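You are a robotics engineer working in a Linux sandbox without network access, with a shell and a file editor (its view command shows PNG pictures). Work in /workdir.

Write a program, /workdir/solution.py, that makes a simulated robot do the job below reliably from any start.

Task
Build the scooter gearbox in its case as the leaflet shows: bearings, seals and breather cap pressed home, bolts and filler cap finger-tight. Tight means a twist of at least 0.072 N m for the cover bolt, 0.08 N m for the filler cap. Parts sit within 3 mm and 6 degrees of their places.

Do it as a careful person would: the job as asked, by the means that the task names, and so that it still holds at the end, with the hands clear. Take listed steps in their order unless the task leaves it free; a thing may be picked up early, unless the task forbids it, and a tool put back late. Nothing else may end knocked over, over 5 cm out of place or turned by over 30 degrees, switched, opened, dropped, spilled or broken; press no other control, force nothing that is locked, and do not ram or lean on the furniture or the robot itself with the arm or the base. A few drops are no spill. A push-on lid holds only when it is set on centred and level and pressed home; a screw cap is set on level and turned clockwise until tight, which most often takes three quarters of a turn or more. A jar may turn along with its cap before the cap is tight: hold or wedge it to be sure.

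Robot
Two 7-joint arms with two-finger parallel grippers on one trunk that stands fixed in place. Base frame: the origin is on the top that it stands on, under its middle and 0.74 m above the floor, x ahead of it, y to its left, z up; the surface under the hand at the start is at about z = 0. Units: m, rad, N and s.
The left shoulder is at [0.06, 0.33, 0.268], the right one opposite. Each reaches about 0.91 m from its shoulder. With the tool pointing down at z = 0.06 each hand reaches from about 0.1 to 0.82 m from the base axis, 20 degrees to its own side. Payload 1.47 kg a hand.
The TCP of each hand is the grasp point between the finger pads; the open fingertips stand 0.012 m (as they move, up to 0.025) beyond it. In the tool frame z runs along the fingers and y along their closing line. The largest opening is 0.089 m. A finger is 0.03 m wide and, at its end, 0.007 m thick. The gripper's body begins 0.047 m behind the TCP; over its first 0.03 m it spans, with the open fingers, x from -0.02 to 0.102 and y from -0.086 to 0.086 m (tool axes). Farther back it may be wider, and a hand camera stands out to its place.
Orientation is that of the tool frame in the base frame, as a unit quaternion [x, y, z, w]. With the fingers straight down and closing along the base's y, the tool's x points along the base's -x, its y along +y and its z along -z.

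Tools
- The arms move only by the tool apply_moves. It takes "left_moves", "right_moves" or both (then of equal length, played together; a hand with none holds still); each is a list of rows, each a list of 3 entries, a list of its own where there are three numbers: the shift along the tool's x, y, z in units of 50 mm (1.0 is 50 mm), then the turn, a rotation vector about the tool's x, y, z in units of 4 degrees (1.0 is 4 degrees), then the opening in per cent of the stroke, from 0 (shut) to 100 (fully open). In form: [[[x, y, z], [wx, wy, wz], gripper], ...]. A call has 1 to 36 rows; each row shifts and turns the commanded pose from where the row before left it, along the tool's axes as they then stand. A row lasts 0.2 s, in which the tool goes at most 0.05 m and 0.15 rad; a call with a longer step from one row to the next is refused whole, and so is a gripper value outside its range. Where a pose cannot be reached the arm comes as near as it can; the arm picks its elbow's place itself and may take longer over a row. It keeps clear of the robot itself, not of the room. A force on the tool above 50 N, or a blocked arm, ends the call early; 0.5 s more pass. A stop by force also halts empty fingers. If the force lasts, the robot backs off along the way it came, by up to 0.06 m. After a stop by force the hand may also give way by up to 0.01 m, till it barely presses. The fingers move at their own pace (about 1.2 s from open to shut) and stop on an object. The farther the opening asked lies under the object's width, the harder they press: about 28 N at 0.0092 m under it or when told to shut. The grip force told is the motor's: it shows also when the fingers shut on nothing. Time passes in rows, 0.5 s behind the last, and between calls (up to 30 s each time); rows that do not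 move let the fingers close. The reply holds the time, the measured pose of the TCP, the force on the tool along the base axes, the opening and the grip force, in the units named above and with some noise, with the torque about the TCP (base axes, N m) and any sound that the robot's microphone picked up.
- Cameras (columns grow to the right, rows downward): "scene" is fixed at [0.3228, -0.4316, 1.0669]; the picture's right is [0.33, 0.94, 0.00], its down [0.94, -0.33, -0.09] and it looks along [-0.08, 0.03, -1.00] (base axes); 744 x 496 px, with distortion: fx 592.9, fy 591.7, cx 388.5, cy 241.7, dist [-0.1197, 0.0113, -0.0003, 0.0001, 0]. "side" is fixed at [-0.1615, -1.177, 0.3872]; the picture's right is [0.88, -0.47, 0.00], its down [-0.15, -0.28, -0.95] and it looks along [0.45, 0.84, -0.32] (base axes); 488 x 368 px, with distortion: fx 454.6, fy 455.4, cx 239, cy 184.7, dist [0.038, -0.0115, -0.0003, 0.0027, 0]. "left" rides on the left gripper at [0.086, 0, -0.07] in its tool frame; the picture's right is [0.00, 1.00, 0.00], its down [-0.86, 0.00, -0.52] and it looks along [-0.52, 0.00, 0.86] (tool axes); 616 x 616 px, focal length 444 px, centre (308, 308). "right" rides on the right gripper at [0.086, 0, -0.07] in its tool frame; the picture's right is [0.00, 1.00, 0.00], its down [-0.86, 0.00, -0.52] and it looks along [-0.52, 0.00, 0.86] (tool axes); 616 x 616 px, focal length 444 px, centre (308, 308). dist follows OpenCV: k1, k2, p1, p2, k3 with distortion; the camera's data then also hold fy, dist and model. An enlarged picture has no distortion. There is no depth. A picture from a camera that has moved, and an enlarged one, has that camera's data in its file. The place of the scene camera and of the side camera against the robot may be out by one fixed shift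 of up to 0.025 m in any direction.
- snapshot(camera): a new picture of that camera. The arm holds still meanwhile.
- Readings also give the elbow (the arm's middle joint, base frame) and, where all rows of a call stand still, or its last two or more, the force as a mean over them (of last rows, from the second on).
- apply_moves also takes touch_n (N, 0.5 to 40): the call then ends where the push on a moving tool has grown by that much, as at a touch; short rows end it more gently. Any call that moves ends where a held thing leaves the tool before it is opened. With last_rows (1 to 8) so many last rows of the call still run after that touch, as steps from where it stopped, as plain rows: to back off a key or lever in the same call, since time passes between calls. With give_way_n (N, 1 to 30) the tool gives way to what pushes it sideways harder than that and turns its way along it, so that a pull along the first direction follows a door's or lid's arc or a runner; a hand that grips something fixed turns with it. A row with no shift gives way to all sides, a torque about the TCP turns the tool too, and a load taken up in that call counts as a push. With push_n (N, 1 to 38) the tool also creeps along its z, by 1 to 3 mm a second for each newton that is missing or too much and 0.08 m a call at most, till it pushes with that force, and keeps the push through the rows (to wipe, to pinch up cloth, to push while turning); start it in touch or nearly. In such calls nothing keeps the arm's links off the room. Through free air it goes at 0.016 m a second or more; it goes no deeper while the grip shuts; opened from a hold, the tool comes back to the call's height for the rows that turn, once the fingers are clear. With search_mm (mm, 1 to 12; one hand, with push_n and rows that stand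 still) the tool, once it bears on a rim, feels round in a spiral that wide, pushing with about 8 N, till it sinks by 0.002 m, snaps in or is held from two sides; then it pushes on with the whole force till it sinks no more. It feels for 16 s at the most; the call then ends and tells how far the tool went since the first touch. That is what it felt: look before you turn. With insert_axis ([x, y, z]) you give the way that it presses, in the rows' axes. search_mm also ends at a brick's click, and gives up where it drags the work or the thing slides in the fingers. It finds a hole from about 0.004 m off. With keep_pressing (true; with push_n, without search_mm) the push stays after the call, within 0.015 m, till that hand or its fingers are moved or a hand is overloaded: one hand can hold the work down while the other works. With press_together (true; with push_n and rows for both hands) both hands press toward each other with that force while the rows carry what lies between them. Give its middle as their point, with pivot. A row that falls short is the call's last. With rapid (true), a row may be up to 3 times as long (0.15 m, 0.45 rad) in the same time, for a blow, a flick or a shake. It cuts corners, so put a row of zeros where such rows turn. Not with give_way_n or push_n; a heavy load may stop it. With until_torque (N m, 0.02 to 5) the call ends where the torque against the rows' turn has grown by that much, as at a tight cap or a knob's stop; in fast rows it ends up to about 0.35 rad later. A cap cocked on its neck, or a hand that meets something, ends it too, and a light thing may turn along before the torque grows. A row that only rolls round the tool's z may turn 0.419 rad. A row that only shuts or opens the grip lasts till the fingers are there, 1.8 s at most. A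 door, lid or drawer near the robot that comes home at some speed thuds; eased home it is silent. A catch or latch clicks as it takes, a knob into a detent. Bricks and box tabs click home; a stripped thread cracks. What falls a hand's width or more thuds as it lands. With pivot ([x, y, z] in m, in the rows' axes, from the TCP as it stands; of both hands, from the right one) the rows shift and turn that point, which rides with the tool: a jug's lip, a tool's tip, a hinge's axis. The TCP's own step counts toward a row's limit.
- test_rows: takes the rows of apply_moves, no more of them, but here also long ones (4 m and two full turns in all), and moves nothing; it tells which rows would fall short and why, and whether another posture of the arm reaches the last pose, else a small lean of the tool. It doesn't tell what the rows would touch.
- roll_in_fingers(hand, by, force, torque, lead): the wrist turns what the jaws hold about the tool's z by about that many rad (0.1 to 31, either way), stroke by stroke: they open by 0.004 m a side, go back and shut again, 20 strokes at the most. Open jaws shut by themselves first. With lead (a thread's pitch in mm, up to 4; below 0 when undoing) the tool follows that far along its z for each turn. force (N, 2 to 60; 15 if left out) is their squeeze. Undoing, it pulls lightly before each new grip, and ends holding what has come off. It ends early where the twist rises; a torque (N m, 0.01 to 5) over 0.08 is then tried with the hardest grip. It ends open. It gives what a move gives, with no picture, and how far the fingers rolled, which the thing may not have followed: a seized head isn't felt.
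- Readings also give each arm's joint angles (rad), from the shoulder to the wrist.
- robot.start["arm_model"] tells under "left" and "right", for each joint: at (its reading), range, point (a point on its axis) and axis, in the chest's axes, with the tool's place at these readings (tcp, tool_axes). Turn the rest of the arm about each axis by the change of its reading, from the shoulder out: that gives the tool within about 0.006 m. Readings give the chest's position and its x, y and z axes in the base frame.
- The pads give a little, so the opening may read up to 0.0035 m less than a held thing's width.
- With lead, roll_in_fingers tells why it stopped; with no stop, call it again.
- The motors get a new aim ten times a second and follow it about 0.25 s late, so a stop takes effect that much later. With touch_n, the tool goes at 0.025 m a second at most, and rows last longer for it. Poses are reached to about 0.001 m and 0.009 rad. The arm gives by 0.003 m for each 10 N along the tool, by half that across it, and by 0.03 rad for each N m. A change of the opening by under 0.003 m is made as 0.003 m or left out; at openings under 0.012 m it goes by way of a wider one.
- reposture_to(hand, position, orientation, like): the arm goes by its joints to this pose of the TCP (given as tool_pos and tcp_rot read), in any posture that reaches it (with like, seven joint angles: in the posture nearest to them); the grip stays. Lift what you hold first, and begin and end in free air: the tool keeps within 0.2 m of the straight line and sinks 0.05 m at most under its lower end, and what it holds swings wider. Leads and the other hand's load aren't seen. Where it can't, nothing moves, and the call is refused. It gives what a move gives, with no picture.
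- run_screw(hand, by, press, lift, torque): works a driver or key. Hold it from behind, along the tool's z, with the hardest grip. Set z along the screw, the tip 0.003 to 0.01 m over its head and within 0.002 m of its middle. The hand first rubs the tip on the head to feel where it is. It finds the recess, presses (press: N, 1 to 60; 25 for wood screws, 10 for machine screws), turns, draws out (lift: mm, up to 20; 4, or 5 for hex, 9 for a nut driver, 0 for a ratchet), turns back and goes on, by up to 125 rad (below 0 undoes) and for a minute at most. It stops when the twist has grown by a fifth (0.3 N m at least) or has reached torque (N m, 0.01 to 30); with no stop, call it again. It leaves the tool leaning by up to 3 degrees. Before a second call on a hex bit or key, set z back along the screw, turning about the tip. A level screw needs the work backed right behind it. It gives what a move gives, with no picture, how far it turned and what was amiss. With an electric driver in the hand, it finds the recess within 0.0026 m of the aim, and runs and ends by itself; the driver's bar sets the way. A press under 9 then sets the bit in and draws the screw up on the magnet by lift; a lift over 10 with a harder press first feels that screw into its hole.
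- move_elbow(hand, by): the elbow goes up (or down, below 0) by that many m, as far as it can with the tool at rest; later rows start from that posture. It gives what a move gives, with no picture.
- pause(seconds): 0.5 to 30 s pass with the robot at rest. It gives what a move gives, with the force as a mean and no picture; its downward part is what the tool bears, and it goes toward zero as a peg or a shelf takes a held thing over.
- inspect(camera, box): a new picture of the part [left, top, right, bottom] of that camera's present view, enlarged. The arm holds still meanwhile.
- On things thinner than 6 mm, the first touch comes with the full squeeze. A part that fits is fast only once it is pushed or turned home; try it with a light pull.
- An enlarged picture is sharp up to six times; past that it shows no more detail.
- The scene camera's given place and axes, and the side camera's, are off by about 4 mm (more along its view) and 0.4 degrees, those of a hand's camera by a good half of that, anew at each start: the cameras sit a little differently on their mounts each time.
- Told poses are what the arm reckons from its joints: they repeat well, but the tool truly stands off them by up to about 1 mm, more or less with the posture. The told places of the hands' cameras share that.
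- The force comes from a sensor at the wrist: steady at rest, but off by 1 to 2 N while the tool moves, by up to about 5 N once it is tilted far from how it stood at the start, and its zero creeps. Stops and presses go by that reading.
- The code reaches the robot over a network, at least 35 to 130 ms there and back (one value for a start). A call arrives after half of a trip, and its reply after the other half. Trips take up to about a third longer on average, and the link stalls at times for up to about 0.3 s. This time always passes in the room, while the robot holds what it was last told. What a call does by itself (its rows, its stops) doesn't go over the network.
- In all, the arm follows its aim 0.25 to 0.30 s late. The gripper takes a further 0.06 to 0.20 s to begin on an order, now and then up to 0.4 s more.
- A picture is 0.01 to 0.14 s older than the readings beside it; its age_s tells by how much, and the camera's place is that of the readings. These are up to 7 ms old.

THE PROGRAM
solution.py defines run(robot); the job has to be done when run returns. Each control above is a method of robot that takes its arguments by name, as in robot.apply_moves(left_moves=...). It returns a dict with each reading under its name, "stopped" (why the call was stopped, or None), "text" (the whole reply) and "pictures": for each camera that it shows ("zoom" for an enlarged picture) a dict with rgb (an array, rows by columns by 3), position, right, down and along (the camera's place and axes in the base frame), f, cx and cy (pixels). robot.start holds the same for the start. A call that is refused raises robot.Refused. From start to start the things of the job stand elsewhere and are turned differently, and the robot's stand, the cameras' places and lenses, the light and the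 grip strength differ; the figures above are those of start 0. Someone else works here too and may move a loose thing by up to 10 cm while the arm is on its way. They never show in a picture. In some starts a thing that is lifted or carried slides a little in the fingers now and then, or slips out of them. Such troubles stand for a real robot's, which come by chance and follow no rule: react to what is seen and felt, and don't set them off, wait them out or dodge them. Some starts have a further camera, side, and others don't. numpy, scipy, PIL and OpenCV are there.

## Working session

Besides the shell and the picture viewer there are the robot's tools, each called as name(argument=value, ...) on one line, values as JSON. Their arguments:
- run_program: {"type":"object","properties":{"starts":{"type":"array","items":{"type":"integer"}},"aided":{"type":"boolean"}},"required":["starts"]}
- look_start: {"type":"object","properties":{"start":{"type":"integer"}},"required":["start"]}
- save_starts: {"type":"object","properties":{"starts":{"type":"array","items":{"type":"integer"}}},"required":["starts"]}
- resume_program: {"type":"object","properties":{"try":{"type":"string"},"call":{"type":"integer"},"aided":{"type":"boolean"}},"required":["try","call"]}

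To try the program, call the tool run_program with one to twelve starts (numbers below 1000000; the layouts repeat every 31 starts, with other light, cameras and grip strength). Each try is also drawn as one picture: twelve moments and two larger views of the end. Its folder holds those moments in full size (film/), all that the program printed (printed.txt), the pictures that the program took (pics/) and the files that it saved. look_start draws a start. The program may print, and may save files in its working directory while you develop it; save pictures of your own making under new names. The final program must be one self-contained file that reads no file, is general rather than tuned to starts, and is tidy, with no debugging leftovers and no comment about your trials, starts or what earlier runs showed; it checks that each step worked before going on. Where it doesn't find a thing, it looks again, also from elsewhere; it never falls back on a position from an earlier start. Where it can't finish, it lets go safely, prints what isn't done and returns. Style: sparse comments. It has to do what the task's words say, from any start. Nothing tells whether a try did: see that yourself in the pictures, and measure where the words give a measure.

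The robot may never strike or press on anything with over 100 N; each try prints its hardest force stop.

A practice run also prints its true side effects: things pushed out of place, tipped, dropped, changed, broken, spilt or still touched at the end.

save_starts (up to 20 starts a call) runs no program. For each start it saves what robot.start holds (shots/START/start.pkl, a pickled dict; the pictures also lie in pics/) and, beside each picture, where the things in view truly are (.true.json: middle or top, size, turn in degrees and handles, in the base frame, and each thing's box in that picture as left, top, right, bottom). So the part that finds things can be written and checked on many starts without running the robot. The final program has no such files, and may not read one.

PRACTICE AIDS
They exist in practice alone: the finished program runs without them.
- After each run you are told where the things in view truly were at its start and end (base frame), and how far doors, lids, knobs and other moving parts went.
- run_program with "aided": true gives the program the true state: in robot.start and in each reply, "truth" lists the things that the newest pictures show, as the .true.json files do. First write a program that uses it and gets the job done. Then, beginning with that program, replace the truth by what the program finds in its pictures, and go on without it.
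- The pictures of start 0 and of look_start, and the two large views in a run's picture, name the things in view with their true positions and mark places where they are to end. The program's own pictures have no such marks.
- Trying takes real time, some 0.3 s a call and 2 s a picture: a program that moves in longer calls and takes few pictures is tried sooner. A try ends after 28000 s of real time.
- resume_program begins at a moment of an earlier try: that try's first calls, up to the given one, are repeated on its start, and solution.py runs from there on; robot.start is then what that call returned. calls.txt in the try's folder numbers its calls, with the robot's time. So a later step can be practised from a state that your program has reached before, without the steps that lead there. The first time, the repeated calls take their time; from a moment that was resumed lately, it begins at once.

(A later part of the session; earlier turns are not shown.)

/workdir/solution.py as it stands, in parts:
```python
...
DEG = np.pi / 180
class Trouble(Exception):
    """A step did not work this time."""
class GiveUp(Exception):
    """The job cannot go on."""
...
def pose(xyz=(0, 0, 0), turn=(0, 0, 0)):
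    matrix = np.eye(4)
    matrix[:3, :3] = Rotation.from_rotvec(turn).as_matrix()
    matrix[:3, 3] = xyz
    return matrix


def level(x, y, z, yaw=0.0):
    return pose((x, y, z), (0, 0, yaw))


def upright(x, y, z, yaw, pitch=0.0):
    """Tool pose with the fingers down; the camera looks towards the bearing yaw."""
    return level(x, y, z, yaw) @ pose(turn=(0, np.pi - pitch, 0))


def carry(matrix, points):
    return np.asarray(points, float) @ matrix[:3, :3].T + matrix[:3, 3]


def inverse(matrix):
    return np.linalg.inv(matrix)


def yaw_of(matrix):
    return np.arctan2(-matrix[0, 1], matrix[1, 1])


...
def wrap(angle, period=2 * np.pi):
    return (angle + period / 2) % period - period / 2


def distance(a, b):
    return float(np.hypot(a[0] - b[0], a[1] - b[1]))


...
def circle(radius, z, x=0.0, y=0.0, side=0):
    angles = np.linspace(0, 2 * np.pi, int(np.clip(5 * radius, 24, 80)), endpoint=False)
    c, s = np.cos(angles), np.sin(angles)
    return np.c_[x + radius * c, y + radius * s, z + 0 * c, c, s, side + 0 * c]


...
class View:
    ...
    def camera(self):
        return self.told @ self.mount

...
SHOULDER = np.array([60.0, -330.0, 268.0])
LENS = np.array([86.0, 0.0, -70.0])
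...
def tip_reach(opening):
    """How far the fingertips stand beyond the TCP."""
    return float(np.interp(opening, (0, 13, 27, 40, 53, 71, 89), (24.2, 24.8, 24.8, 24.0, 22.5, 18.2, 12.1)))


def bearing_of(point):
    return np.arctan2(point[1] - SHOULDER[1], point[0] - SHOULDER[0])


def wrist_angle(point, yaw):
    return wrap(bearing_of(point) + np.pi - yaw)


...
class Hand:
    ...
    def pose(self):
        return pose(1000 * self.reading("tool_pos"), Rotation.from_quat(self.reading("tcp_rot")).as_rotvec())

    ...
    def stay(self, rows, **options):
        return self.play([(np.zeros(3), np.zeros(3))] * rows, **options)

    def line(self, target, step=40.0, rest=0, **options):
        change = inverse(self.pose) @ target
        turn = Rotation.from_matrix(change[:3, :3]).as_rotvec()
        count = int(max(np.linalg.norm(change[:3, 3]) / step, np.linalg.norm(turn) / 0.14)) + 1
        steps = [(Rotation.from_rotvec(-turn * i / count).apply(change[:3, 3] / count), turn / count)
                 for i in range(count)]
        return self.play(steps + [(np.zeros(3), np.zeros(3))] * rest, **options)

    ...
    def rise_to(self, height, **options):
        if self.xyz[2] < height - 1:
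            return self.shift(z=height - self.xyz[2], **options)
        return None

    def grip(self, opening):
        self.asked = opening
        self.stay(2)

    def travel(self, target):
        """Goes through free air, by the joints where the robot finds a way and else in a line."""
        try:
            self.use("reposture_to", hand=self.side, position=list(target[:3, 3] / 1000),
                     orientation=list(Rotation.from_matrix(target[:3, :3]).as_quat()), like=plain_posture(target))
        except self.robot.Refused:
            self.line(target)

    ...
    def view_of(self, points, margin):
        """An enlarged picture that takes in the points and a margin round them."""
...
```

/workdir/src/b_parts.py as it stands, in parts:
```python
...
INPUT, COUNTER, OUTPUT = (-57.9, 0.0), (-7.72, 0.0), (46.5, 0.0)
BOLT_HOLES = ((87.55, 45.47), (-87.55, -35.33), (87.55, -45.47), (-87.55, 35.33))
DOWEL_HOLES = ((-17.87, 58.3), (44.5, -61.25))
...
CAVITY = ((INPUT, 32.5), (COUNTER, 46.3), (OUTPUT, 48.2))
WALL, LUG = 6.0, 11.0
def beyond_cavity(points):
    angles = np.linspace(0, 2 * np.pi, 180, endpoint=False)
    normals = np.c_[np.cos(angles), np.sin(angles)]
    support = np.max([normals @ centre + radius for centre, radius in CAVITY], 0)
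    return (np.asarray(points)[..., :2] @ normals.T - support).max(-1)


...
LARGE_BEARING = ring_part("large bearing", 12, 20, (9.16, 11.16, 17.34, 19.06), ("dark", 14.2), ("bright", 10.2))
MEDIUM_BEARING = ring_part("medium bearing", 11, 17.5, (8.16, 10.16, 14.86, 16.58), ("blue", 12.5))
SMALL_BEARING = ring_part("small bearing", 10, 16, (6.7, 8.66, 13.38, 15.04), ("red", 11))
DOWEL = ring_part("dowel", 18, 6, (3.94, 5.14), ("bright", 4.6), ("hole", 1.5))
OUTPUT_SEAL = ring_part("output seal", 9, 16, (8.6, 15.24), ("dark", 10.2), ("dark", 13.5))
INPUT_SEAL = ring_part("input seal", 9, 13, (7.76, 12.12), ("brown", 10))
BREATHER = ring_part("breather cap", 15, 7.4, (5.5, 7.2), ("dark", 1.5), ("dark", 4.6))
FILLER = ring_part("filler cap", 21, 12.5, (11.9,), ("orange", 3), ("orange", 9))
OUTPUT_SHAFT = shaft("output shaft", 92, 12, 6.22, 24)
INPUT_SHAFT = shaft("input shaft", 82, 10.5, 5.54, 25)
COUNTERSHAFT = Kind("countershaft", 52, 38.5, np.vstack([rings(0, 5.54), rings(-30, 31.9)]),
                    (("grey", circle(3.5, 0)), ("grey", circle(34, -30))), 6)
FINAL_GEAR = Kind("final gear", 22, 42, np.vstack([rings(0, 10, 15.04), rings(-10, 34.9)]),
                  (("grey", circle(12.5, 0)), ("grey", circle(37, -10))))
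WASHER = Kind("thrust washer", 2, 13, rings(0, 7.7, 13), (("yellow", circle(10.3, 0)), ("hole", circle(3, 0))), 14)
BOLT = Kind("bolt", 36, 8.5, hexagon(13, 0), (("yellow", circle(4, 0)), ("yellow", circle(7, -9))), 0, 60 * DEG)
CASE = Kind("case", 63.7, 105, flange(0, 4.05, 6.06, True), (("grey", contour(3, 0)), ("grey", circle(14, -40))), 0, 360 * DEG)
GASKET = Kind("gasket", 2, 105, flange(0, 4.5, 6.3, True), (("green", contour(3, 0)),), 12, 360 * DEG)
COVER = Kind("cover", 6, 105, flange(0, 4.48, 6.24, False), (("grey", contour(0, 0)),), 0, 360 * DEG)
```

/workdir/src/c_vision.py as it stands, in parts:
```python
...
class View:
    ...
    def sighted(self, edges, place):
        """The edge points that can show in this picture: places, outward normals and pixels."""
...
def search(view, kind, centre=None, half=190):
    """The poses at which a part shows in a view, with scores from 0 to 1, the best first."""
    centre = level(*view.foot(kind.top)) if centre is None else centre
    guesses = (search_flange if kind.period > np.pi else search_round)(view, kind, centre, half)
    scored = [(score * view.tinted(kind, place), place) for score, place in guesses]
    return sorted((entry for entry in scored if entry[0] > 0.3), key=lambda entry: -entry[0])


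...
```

View /tmp/m.jpg

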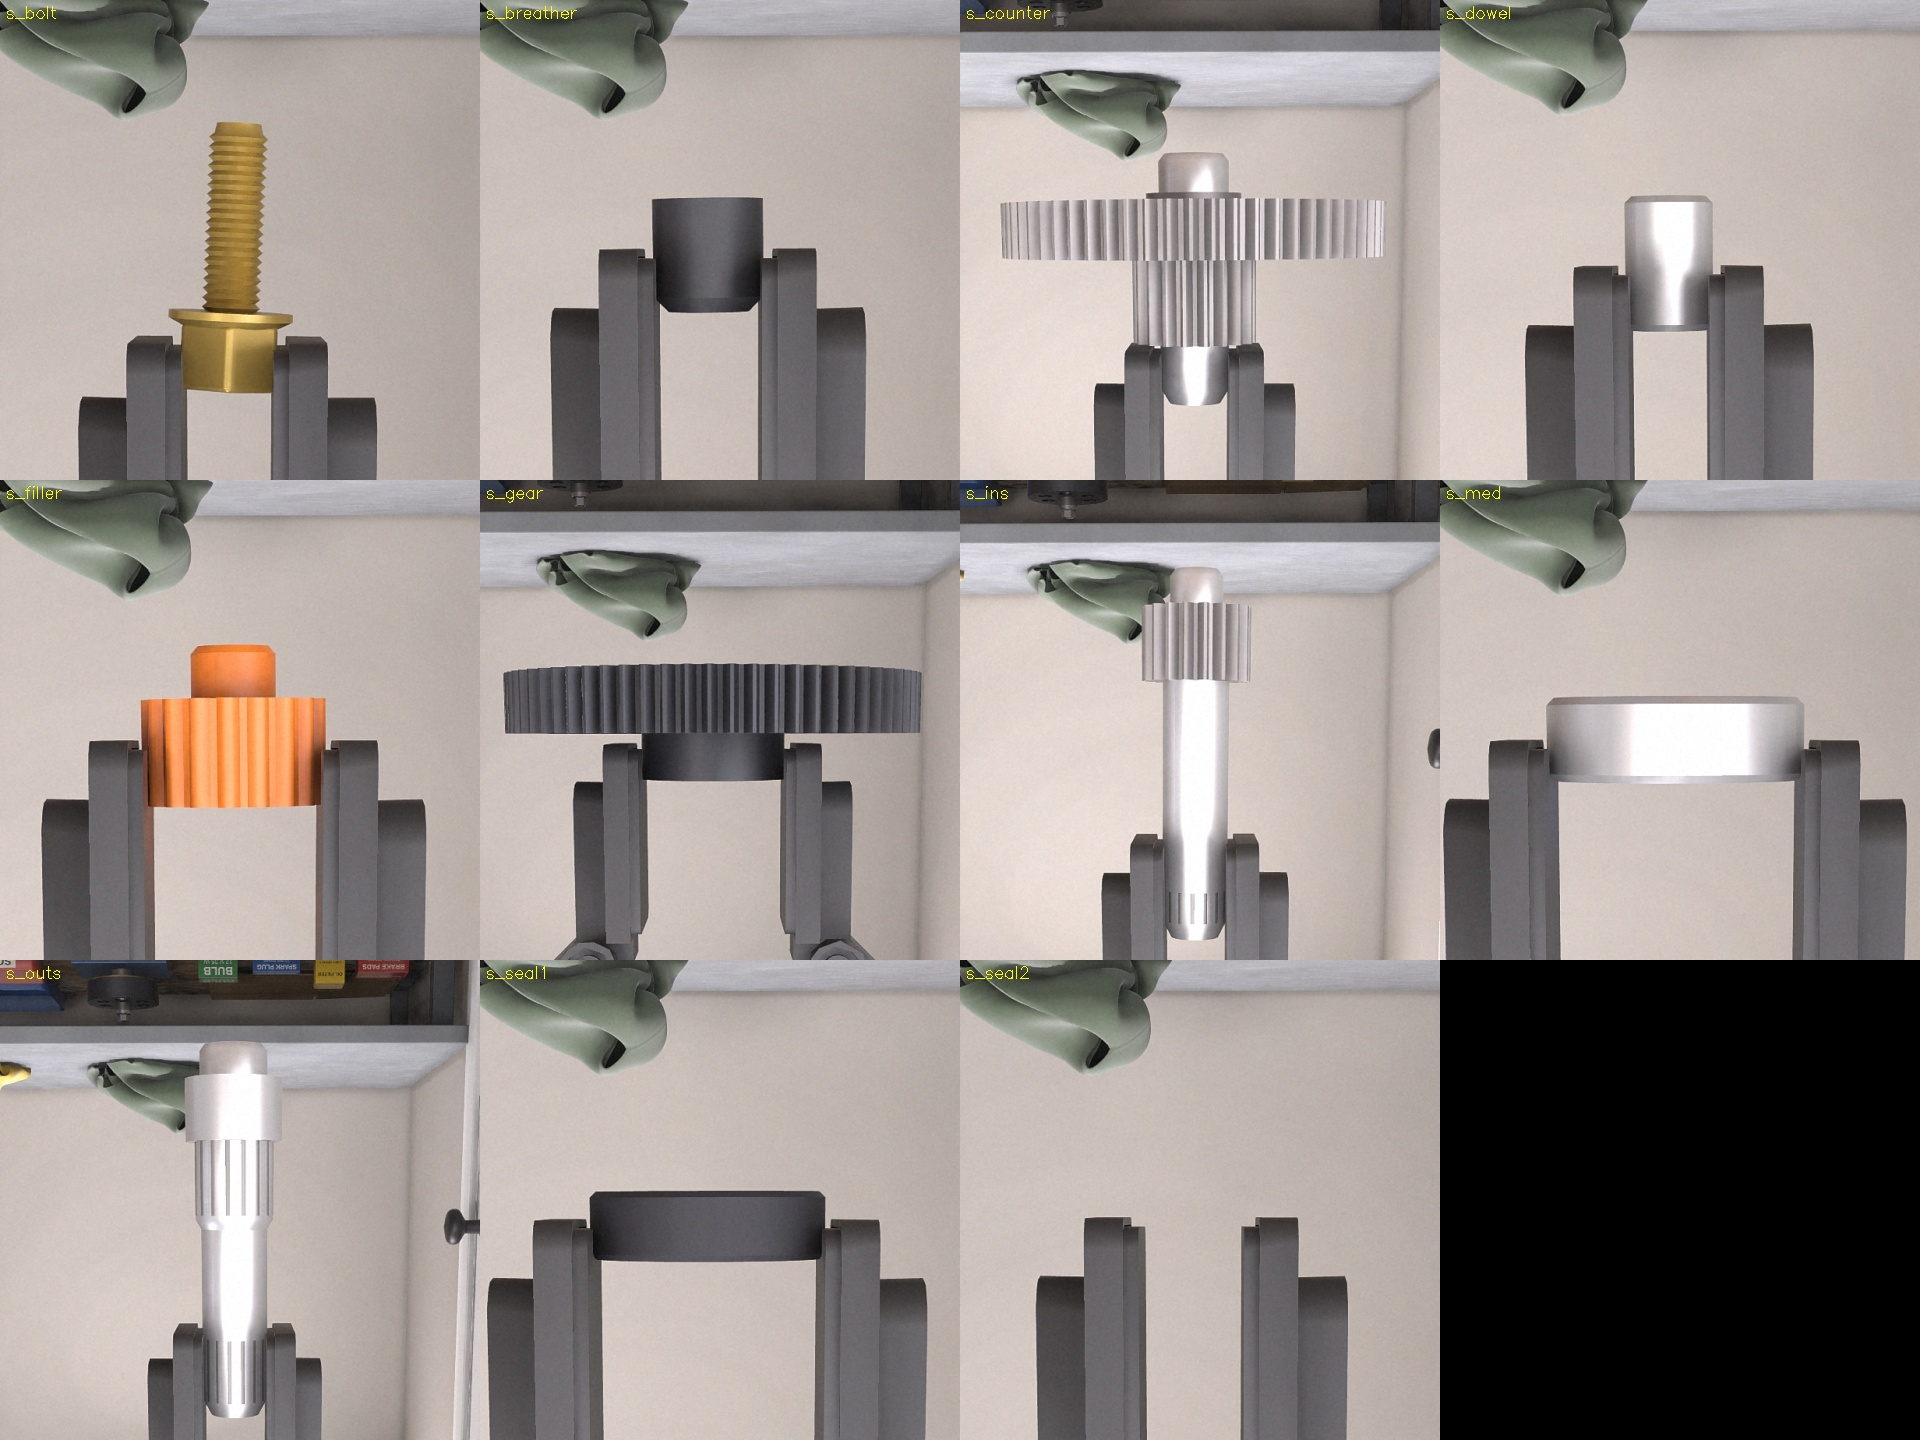

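View /workdir/start0/pics/000_side.png

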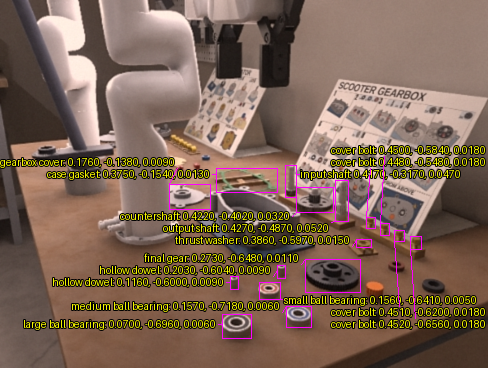

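```bash
cd /workdir; cat > src/e_bench.py <<'EOF'
# The table

KIT = {CASE: 1, COVER: 1, GASKET: 1, FINAL_GEAR: 1, COUNTERSHAFT: 1, LARGE_BEARING: 1, MEDIUM_BEARING: 1,
       SMALL_BEARING: 1, OUTPUT_SEAL: 1, INPUT_SEAL: 1, FILLER: 1, WASHER: 1, BOLT: 4, DOWEL: 2, BREATHER: 1,
       OUTPUT_SHAFT: 1, INPUT_SHAFT: 1}
OUTLOOKS = ((120, -670, 0), (390, -670, 0), (390, -410, 20), (320, -420, 90), (390, -150, 110), (170, -150, 180))
TRAVEL_HEIGHT = 240.0


def outline(kind, place, top):
    """Discs (x, y, radius, top) that cover a thing."""
    discs = [(0, 0, kind.radius)]
    if kind.period > np.pi:
        discs = [(*centre, LUG) for centre in BOLT_HOLES + DOWEL_HOLES]
        discs += [(*centre, radius + WALL) for centre, radius in CAVITY]
    return np.array([(*carry(place, (x, y, 0))[:2], radius, top) for x, y, radius in discs])


def room(tool, opening, discs):
    """The narrowest gap between the gripper and the discs that reach up to it."""
    x, y = np.abs(carry(inverse(tool), np.c_[discs[:, :2], 0 * discs[:, 0]])[:, None, :2] - [(0, 0), (60, 0)]).T
    tips = tool[2, 3] - tip_reach(opening)
    half = opening / 2
    gaps = [np.hypot(np.maximum(x[part] - depth, 0), np.maximum(y[part] - width, 0)) - discs[:, 2]
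            + 2 * np.maximum(tips + height - discs[:, 3], 0)
            for part, depth, width, height in ((0, 15, half + 7, 0), (0, 11, half + 14, 8), (0, 20, half + 24, 38),
                                               (0, 20, half + 42, 48), (1, 42, 50, 68), (0, 45, 60, 95))]
    return float(np.min(gaps))


class Bench:
    """Keeps track of where the case and the loose parts are."""

    def __init__(self, hand):
        self.hand = hand
        self.case = None
        self.built_up = CASE.top
        self.wanted = dict(KIT)
        self.loose = []

    def go_over(self, tool):
        """Goes to a pose from above."""
        hand = self.hand
        if distance(hand.xyz, tool[:3, 3]) > 40 or abs(wrap(yaw_of(hand.pose) - yaw_of(tool))) > 0.2:
            hand.rise_to(TRAVEL_HEIGHT)
            hand.travel(pose((0, 0, max(TRAVEL_HEIGHT - tool[2, 3], 0))) @ tool)
        else:
            hand.rise_to(tool[2, 3])
        hand.line(tool, rest=1)

    def overlook(self, x, y, yaw):
        tool = upright(0, 0, 0, yaw, -15 * DEG)
        lens = np.array([x - 35 * np.cos(yaw), y - 35 * np.sin(yaw), 350])
        self.go_over(pose(lens - carry(tool, LENS)) @ tool)
        return [self.hand.view((left, 0, left + 390, 390)) for left in (0, 226)]

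    def behind_case(self, view, place):
        eye, point = view.camera[:3, 3], place[:3, 3]
        sight = [eye + (point - eye) * (eye[2] - z) / (eye[2] - point[2]) for z in (point[2], max(point[2], 70))]
        return beyond_cavity(carry(inverse(self.case), sight)).min() < WALL

    def note(self, views, kinds):
        """Adds the parts that show in the views and are not yet accounted for."""
        for kind in kinds:
            found = [(score, view, place) for view in views for score, place in search(view, kind)]
            for score, view, place in sorted(found, key=lambda entry: -entry[0]):
                if len(self.places(kind)) >= self.wanted[kind] or score < 0.45:
                    break
                if place[1, 3] > 10 or kind is not CASE and self.case is not None and self.behind_case(view, place):
                    continue
                discs = np.vstack([outline(*thing, 0) for thing in self.loose] + [(0, 1e3, 0, 0)])
                if (np.linalg.norm(discs[:, :2] - place[:2, 3], axis=1) > discs[:, 2] + min(kind.radius, 20) - 3).all():
                    self.loose.append((kind, level(*place[:3, 3], yaw_of(place))))
                    if kind is CASE:
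                        self.case = place

    def places(self, kind):
        return [place for other, place in self.loose if other is kind]

    def forget(self, place):
        self.loose = [thing for thing in self.loose if thing[1] is not place]

    def survey(self, shift=0.0):
        views = [view for x, y, yaw in OUTLOOKS for view in self.overlook(x + shift, y + shift, yaw * DEG)]
        self.loose = [thing for thing in self.loose if thing[0] is CASE]
        self.note(views, [kind for kind in KIT if len(self.places(kind)) < self.wanted[kind]])

    def calibrate(self):
        """Finds the camera's true place on the hand by turning the wrist over the case."""
        x, y, _ = self.case[:3, 3]
        views, places = [], []
        for turn in (50, 140, 230, 320):
            self.go_over(upright(x, y, 235, bearing_of((x, y)) + turn * DEG))
            view = self.hand.view()
            for _, place in search(view, CASE, level(x, y, CASE.top), 30)[:1]:
                views.append(view)
                places.append(place)
        if len(views) < 4:
            raise Trouble("the case does not show from all sides")
        middle = level(*np.mean(places, 0)[:2, 3], CASE.top, yaw_of(places[0]))
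        offsets = [(middle - place)[:3, 3] @ view.camera[:3, :3] for view, place in zip(views, places)]
        self.hand.mount[:] = self.hand.mount @ pose(np.mean(offsets, 0))
        self.case, share = fit(views, CASE.edges, middle, (5, 5, 0.01, 0.005, 0.005, 0.03), (3, 2, 1, 0.5, 0.3),
                               (3, 3, 5, 0.01, 0.01, 0.01))
        if share < 0.7:
            raise Trouble("the views of the case disagree")

    def where(self, kind):
        """The last known pose of a loose part; looks round again if there is none."""
        for shift in (0, 50, -50):
            if self.places(kind):
                break
            self.survey(shift)
        if not self.places(kind):
            raise GiveUp(f"the {kind.name} is nowhere to be seen")
        return self.places(kind)[0]

    def obstacles(self, apart_from):
        """Discs for all that stands round a place; the leaflet is taken to stand close behind the parts."""
        discs = [outline(kind, place, kind.top) for kind, place in self.loose if place is not apart_from]
        discs += [[(*carry(self.case, (*centre, 0))[:2], 9, self.built_up) for centre in (INPUT, OUTPUT)]]
        back = max(apart_from[0, 3] + 40, self.case[0, 3] + 235)
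        discs += [[(back + 1000 + 0.3 * z, apart_from[1, 3], 1000, z + 20) for z in range(0, 200, 20)]]
        return np.vstack(discs + [(*SHOULDER[:2], 70, 300)])


EOF
cat > src/f_job.py <<'EOF'
# Handling

@dataclass(frozen=True)
class Grasp:
    """The fingertips go depth below the part's top and close on width, at a spot of the part."""
    depth: float
    width: float
    spot: tuple = (0.0, 0.0)
    play: float = 12.0


GRASPS = {
    LARGE_BEARING: Grasp(6.5, 40), MEDIUM_BEARING: Grasp(6.5, 35), SMALL_BEARING: Grasp(6, 32),
    OUTPUT_SHAFT: Grasp(28, 16.8), INPUT_SHAFT: Grasp(28, 14.7), COUNTERSHAFT: Grasp(10.5, 14.7),
    FINAL_GEAR: Grasp(8.5, 30), WASHER: Grasp(4.5, 26), DOWEL: Grasp(8, 12), BOLT: Grasp(7.5, 13, play=10),
    OUTPUT_SEAL: Grasp(5.5, 31.5), INPUT_SEAL: Grasp(5.5, 25.5), BREATHER: Grasp(9, 14.5), FILLER: Grasp(10, 24.5),
}
UPRIGHT = (2.0, 2.0, 1.0, 0.004, 0.004)


class Fitter:
    def __init__(self, robot):
        self.hand = Hand(robot, "right")
        self.bench = Bench(self.hand)
        self.kind = None
        self.held = None

    def grasp_pose(self, kind, place, yaw):
        grasp = GRASPS[kind]
        x, y, z = carry(place, (*grasp.spot, -grasp.depth))
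        return upright(x, y, z + tip_reach(grasp.width), yaw)

    def best_yaw(self, kind, place, yaws):
        grasp, discs = GRASPS[kind], self.bench.obstacles(place)

        def merit(yaw):
            gap = room(self.grasp_pose(kind, place, yaw), grasp.width + grasp.play, discs)
            wrist = abs(wrist_angle(place[:2, 3], yaw))
            return min(gap, 15) - 100 * max(wrist - 2.8, 0) - 0.5 * abs(wrap(yaw - yaw_of(self.hand.pose)))

        return max(yaws, key=merit)

    def look_closely(self, kind, place):
        """The part's pose as seen from just above it, or None."""
        view = self.hand.view_of(place[:3, 3], kind.radius + 14)
        for _, guess in search(view, kind, place, 14)[:1]:
            found, share = fit([view], kind.edges, guess, (*UPRIGHT, 0.1 if kind.period else 1e-3))
            note("look", kind.name, found[:3, 3] - place[:3, 3], share)
            if share > 0.4:
                return found
        return None

    def pick(self, kind):
        hand, bench, grasp = self.hand, self.bench, GRASPS[kind]
        known = bench.where(kind)
        yaws = np.arange(0, 2 * np.pi, 10 * DEG)
        if kind is BOLT:
            yaws = yaw_of(known) + np.arange(30, 360, 60) * DEG
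        yaw = self.best_yaw(kind, known, yaws)
        hand.asked = grasp.width + grasp.play
        bench.go_over(pose((0, 0, grasp.depth + 45)) @ self.grasp_pose(kind, known, yaw))
        place = self.look_closely(kind, known)
        if place is None:
            bench.forget(known)
            bench.note(bench.overlook(*known[:2, 3], yaw), [kind])
            raise Trouble(f"the {kind.name} is no longer where it was")
        if kind.period:
            yaw += wrap(yaw_of(place) - yaw_of(known), kind.period)
        tool = self.grasp_pose(kind, place, yaw)
        hand.line(pose((0, 0, grasp.depth + 8)) @ tool, step=15, touch_n=5)
        if hand.line(tool, step=3, rest=1, touch_n=5):
            raise Trouble(f"the fingers met something beside the {kind.name}")
        hand.grip(0)
        note("grip", hand.opening, hand.xyz - tool[:3, 3])
        if abs(hand.opening - grasp.width) > 2.5:
            raise Trouble(f"the fingers missed the {kind.name}")
        self.kind = kind
        self.held = inverse(hand.pose) @ place
        self.held[1, 3] = 0 if grasp.spot == (0, 0) else self.held[1, 3]
        bench.forget(known)
        hand.shift(z=25, step=5)

    def check_hold(self):
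        """Measures how the part sits in the fingers."""
        hand, kind = self.hand, self.kind
        expected = hand.pose @ self.held
        view = hand.view_of(carry(expected, kind.edges[:, :3]), 5)
        place, share = fit([view], kind.edges, expected, (1, 1, 1, 0.02, 0.02, 0.05 if kind.period else 1e-3))
        change = inverse(pose(expected[:3, 3])) @ place
        new = inverse(hand.pose) @ place
        note("hold", self.held[:3, 3], new[:3, 3], new[:2, 2] / DEG, share)
        self.held = new

    def locate(self, edges, place):
        """Measures the work anew from where the hand now is."""
        found, share = fit([self.hand.view()], edges, place, (1, 1, 0.5, 0.002, 0.002, 0.003), (1.5, 0.7, 0.35))
        note("locate", found[:3, 3] - place[:3, 3], (yaw_of(found) - yaw_of(place)) / DEG, share)
        return found

    def holding_at(self, top, yaw):
        """The tool pose, at a bearing, that holds the part level with its top at a point."""
        turn = wrap(yaw - yaw_of(inverse(self.held)))
        return level(*top, turn) @ inverse(self.held)

    @property
    def top(self):
        return (self.hand.pose @ self.held)[:3, 3]


EOF
cat > src/z_dev.py <<'EOF'
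import time, json, pickle, base64, zlib
np.set_printoptions(precision=2, suppress=True, linewidth=200)
LOG = open('log.txt', 'w')
def fmt(a):
    if isinstance(a, (float, np.floating)): return f'{a:.2f}'
    return str(a)
def note(*a):
    LOG.write('   ' + ' '.join(fmt(x) for x in a) + '\n'); LOG.flush()
class Spy:
    def __init__(self, robot, n):
        self._r, self.n = robot, n
        self.start, self.Refused = robot.start, robot.Refused
    def __getattr__(self, name):
        def call(**k):
            try: r = getattr(self._r, name)(**k)
            except self.Refused as e:
                self.n += 1; LOG.write(f'{self.n} {name} REFUSED {e}\n'); raise
            self.n += 1
            s = f'{self.n} {name[:6]}'
            for key, v in k.items():
                if key.endswith('_moves'):
                    s += f' {key[0]}{len(v)} d={np.round(50*np.sum([x[0] for x in v],0),1)} w={np.round(4*np.sum([x[1] for x in v],0),1)} g={v[-1][2]*.888:.1f}'
                elif key not in ('position', 'orientation', 'like', 'hand', 'camera'): s += f' {key}={v}'
            if 'right_tool_pos' in r and name not in ('inspect', 'snapshot'):
                R = Rotation.from_quat(r['right_tcp_rot']).as_matrix()
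                s += f" -> t={r['t']:.0f} p={np.round(1000*np.array(r['right_tool_pos']),1)} yaw={yaw_of(R)/DEG:.1f} tilt={np.round(R[:2,2]/DEG,1)} F={np.round(r['right_force'],1)} T={np.round(r['right_torque'],2)} o={1000*r['right_opening']:.1f}/{r['right_grip_force']:.0f}"
            if r.get('stopped'): s += f" STOP {r['stopped']}"
            extra = [l for l in r['text'].split('\n') if l.strip() and not l.startswith(('t:', 'left_', 'right_', 'chest', 'truth'))]
            if name not in ('inspect', 'snapshot') and extra: s += ' || ' + ' '.join(extra)[:400]
            LOG.write(s + '\n'); LOG.flush()
            return r
        return call
KINDS = {k.name: k for k in KIT}
def freeze(f):
    b = f.bench
    d = dict(mount=f.hand.mount, asked=f.hand.asked, held=f.held, kind=f.kind and f.kind.name,
             loose=[(k.name, p) for k, p in b.loose], wanted={k.name: n for k, n in b.wanted.items()},
             bench={k: v for k, v in vars(b).items() if k not in ('hand', 'loose', 'wanted')},
             own={k: v for k, v in vars(f).items() if k not in ('hand', 'bench', 'kind', 'held', 'other')})
    return base64.b64encode(zlib.compress(pickle.dumps(d, 2))).decode()
def thaw(f, text):
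    d = pickle.loads(zlib.decompress(base64.b64decode(text))); b = f.bench
    f.hand.mount[:] = d['mount']; f.hand.asked = d['asked']; f.held = d['held']; f.kind = KINDS.get(d['kind'])
    b.loose = [(KINDS[k], p) for k, p in d['loose']]; b.wanted = {KINDS[k]: n for k, n in d['wanted'].items()}
    vars(b).update(d['bench']); vars(f).update(d['own'])
def mark(f, name):
    f.hand.stay(1)
    with open('state.jsonl', 'a') as o: o.write(json.dumps(dict(name=name, call=f.hand.robot.n, state=freeze(f))) + '\n')
    LOG.write(f'===== {name} at call {f.hand.robot.n}\n'); LOG.flush()
def begin(robot):
    f = Fitter(Spy(robot, RESUME['call'] if RESUME else 0))
    if RESUME: thaw(f, RESUME['state'])
    return f
def save(view, name, items=(), scale=1):
    im = np.ascontiguousarray(np.clip(view.rgb[..., ::-1], 0, 255).astype(np.uint8))
    im = cv2.resize(im, None, fx=scale, fy=scale, interpolation=cv2.INTER_CUBIC)
    for edges, place in items:
        for u in view.sighted(edges, place)[2]:
            cv2.circle(im, tuple(np.round(((u + .5) * scale - .5) * 16).astype(int)), 12, (0, 255, 0), -1, cv2.LINE_AA, 4)
    cv2.imwrite(name + '.jpg', im)
_fit = fit
SPY = []
def fit(views, edges, start, *a, **k):
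    r = _fit(views, edges, start, *a, **k)
    if len(views) == 1 and not (len(a) > 1 and a[1] == (3, 1.5)) and SPY:
        save(views[0], f'fit_{SPY[0].n:04d}', [(edges, r[0])])
    return r

EOF
cat > dev/build.py <<'EOF'
"""build.py main.py [try mark]"""
import sys,json,glob
src=''.join(open(f).read() for f in sorted(glob.glob('/workdir/src/[a-y]_*.py')))
res=None
if len(sys.argv)>2:
    d=glob.glob(f'/workdir/runs/{sys.argv[2]}*')[0]
    res=[r for r in map(json.loads,open(d+'/state.jsonl')) if r['name']==sys.argv[3]][-1]
    print(d.split('/')[-1],'call',res['call'])
open('/workdir/solution.py','w').write(src+f'RESUME = {res!r}\n'+open('/workdir/src/z_dev.py').read()+open(sys.argv[1]).read())
import py_compile; py_compile.compile('/workdir/solution.py',cfile='/tmp/x.pyc',doraise=True)
EOF
cat > dev/m1.py <<'EOF'
def run(robot):
    f = begin(robot); hand, bench = f.hand, f.bench; SPY.append(hand.robot)
    left = Hand(hand.robot, 'left')
    left.rise_to(390); left.line(upright(320,170,400,-20*DEG))
    bench.survey()
    for k, p in bench.loose: note(k.name, p[:3, 3], yaw_of(p) / DEG)
    bench.calibrate()
    note(bench.case, hand.mount)
    mark(f, 'start')
    f.pick(LARGE_BEARING)
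    yaw = yaw_of(bench.case) + np.pi
    seat = carry(bench.case, (*OUTPUT, 0))
    bench.go_over(f.holding_at(seat + (0, 0, 40), yaw))
    f.check_hold()
    case = f.locate(CASE.edges, bench.case)
    mark(f, 'over')
    seat = carry(case, (*OUTPUT, 15.4 + 12 - CASE.top))
    hand.line(f.holding_at(seat + (0, 0, 25), yaw), step=15, touch_n=8); note(f.top - seat)
    hand.line(f.holding_at(seat + (0, 0, 11), yaw), step=4, touch_n=8); note(f.top - seat)
    hand.view()
    hand.line(f.holding_at(seat + (0, 0, -1), yaw), step=1.5, touch_n=5); note(f.top - seat)
    for n in (8, 14, 20):
        hand.stay(5, push_n=n); note(f.top - seat)
    f.check_hold(); note(f.top - seat)
    hand.grip(44); hand.shift(z=20, step=5); hand.grip(0)
    hand.view_of(seat, 30)
    hand.shift(z=-25, step=1.5, touch_n=4); note('tips', hand.tips - seat[2])
    for n in (10, 20, 30, 38):
        hand.stay(8, push_n=n); note('tips', hand.tips - seat[2])
    hand.shift(z=8, step=3)
    hand.shift(z=-15, step=1.5, touch_n=4); note('tips', hand.tips - seat[2])
    hand.shift(z=70); hand.view_of(seat, 30)
    mark(f, 'large')
EOF
python dev/build.py dev/m1.py
```

```text
(no output)
```

run_program(starts=[0])

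```text
start 0: the program ran to its end; ended at 127 s after 78 calls; force stops 0; side effects: none; picture: runs/009_start0/film.png
truly, at the start (base frame, m): input shaft middle [0.417, -0.317, 0.047], turned -87.0 degrees; countershaft middle [0.422, -0.402, 0.032], turned -87.0 degrees; output shaft middle [0.427, -0.487, 0.052], turned -87.0 degrees; final gear middle [0.273, -0.648, 0.011], turned -94.0 degrees; thrust washer middle [0.386, -0.597, 0.015], turned -106.0 degrees; hollow dowel middle [0.116, -0.6, 0.009], turned -68.0 degrees; hollow dowel middle [0.203, -0.604, 0.009], turned -57.0 degrees; case gasket middle [0.375, -0.154, 0.013], turned -97.0 degrees; gearbox cover middle [0.176, -0.138, 0.009], turned -68.0 degrees; small ball bearing middle [0.156, -0.641, 0.005], turned -98.0 degrees; medium ball bearing middle [0.157, -0.718, 0.006], turned -82.0 degrees; large ball bearing middle [0.07, -0.696, 0.006], turned -77.0 degrees; cover bolt middle [0.448, -0.548, 0.018], turned -88.0 degrees; cover bolt middle [0.45, -0.584, 0.018], turned -88.0 degrees; cover bolt middle [0.451, -0.62, 0.018], turned -88.0 degrees; cover bolt middle [0.452, -0.656, 0.018], turned -88.0 degrees
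truly, at the end (base frame, m): input shaft middle [0.417, -0.317, 0.047], turned -87.0 degrees; countershaft middle [0.422, -0.402, 0.032], turned -87.0 degrees; output shaft middle [0.427, -0.487, 0.052], turned -87.0 degrees; final gear middle [0.273, -0.648, 0.011], turned -94.0 degrees; thrust washer middle [0.386, -0.597, 0.015], turned -106.0 degrees; hollow dowel middle [0.116, -0.6, 0.009], turned -68.0 degrees; hollow dowel middle [0.203, -0.604, 0.009], turned -57.0 degrees; case gasket middle [0.375, -0.154, 0.013], turned -97.0 degrees; gearbox cover middle [0.176, -0.138, 0.009], turned -68.0 degrees; small ball bearing middle [0.156, -0.641, 0.005], turned -98.0 degrees; medium ball bearing middle [0.157, -0.718, 0.006], turned -82.0 degrees; large ball bearing middle [0.24, -0.477, 0.022], turned 75.0 degrees; cover bolt middle [0.448, -0.548, 0.018], turned -88.0 degrees; cover bolt middle [0.45, -0.584, 0.018], turned -88.0 degrees; cover bolt middle [0.451, -0.62, 0.018], turned -88.0 degrees; cover bolt middle [0.452, -0.656, 0.018], turned -88.0 degrees
```

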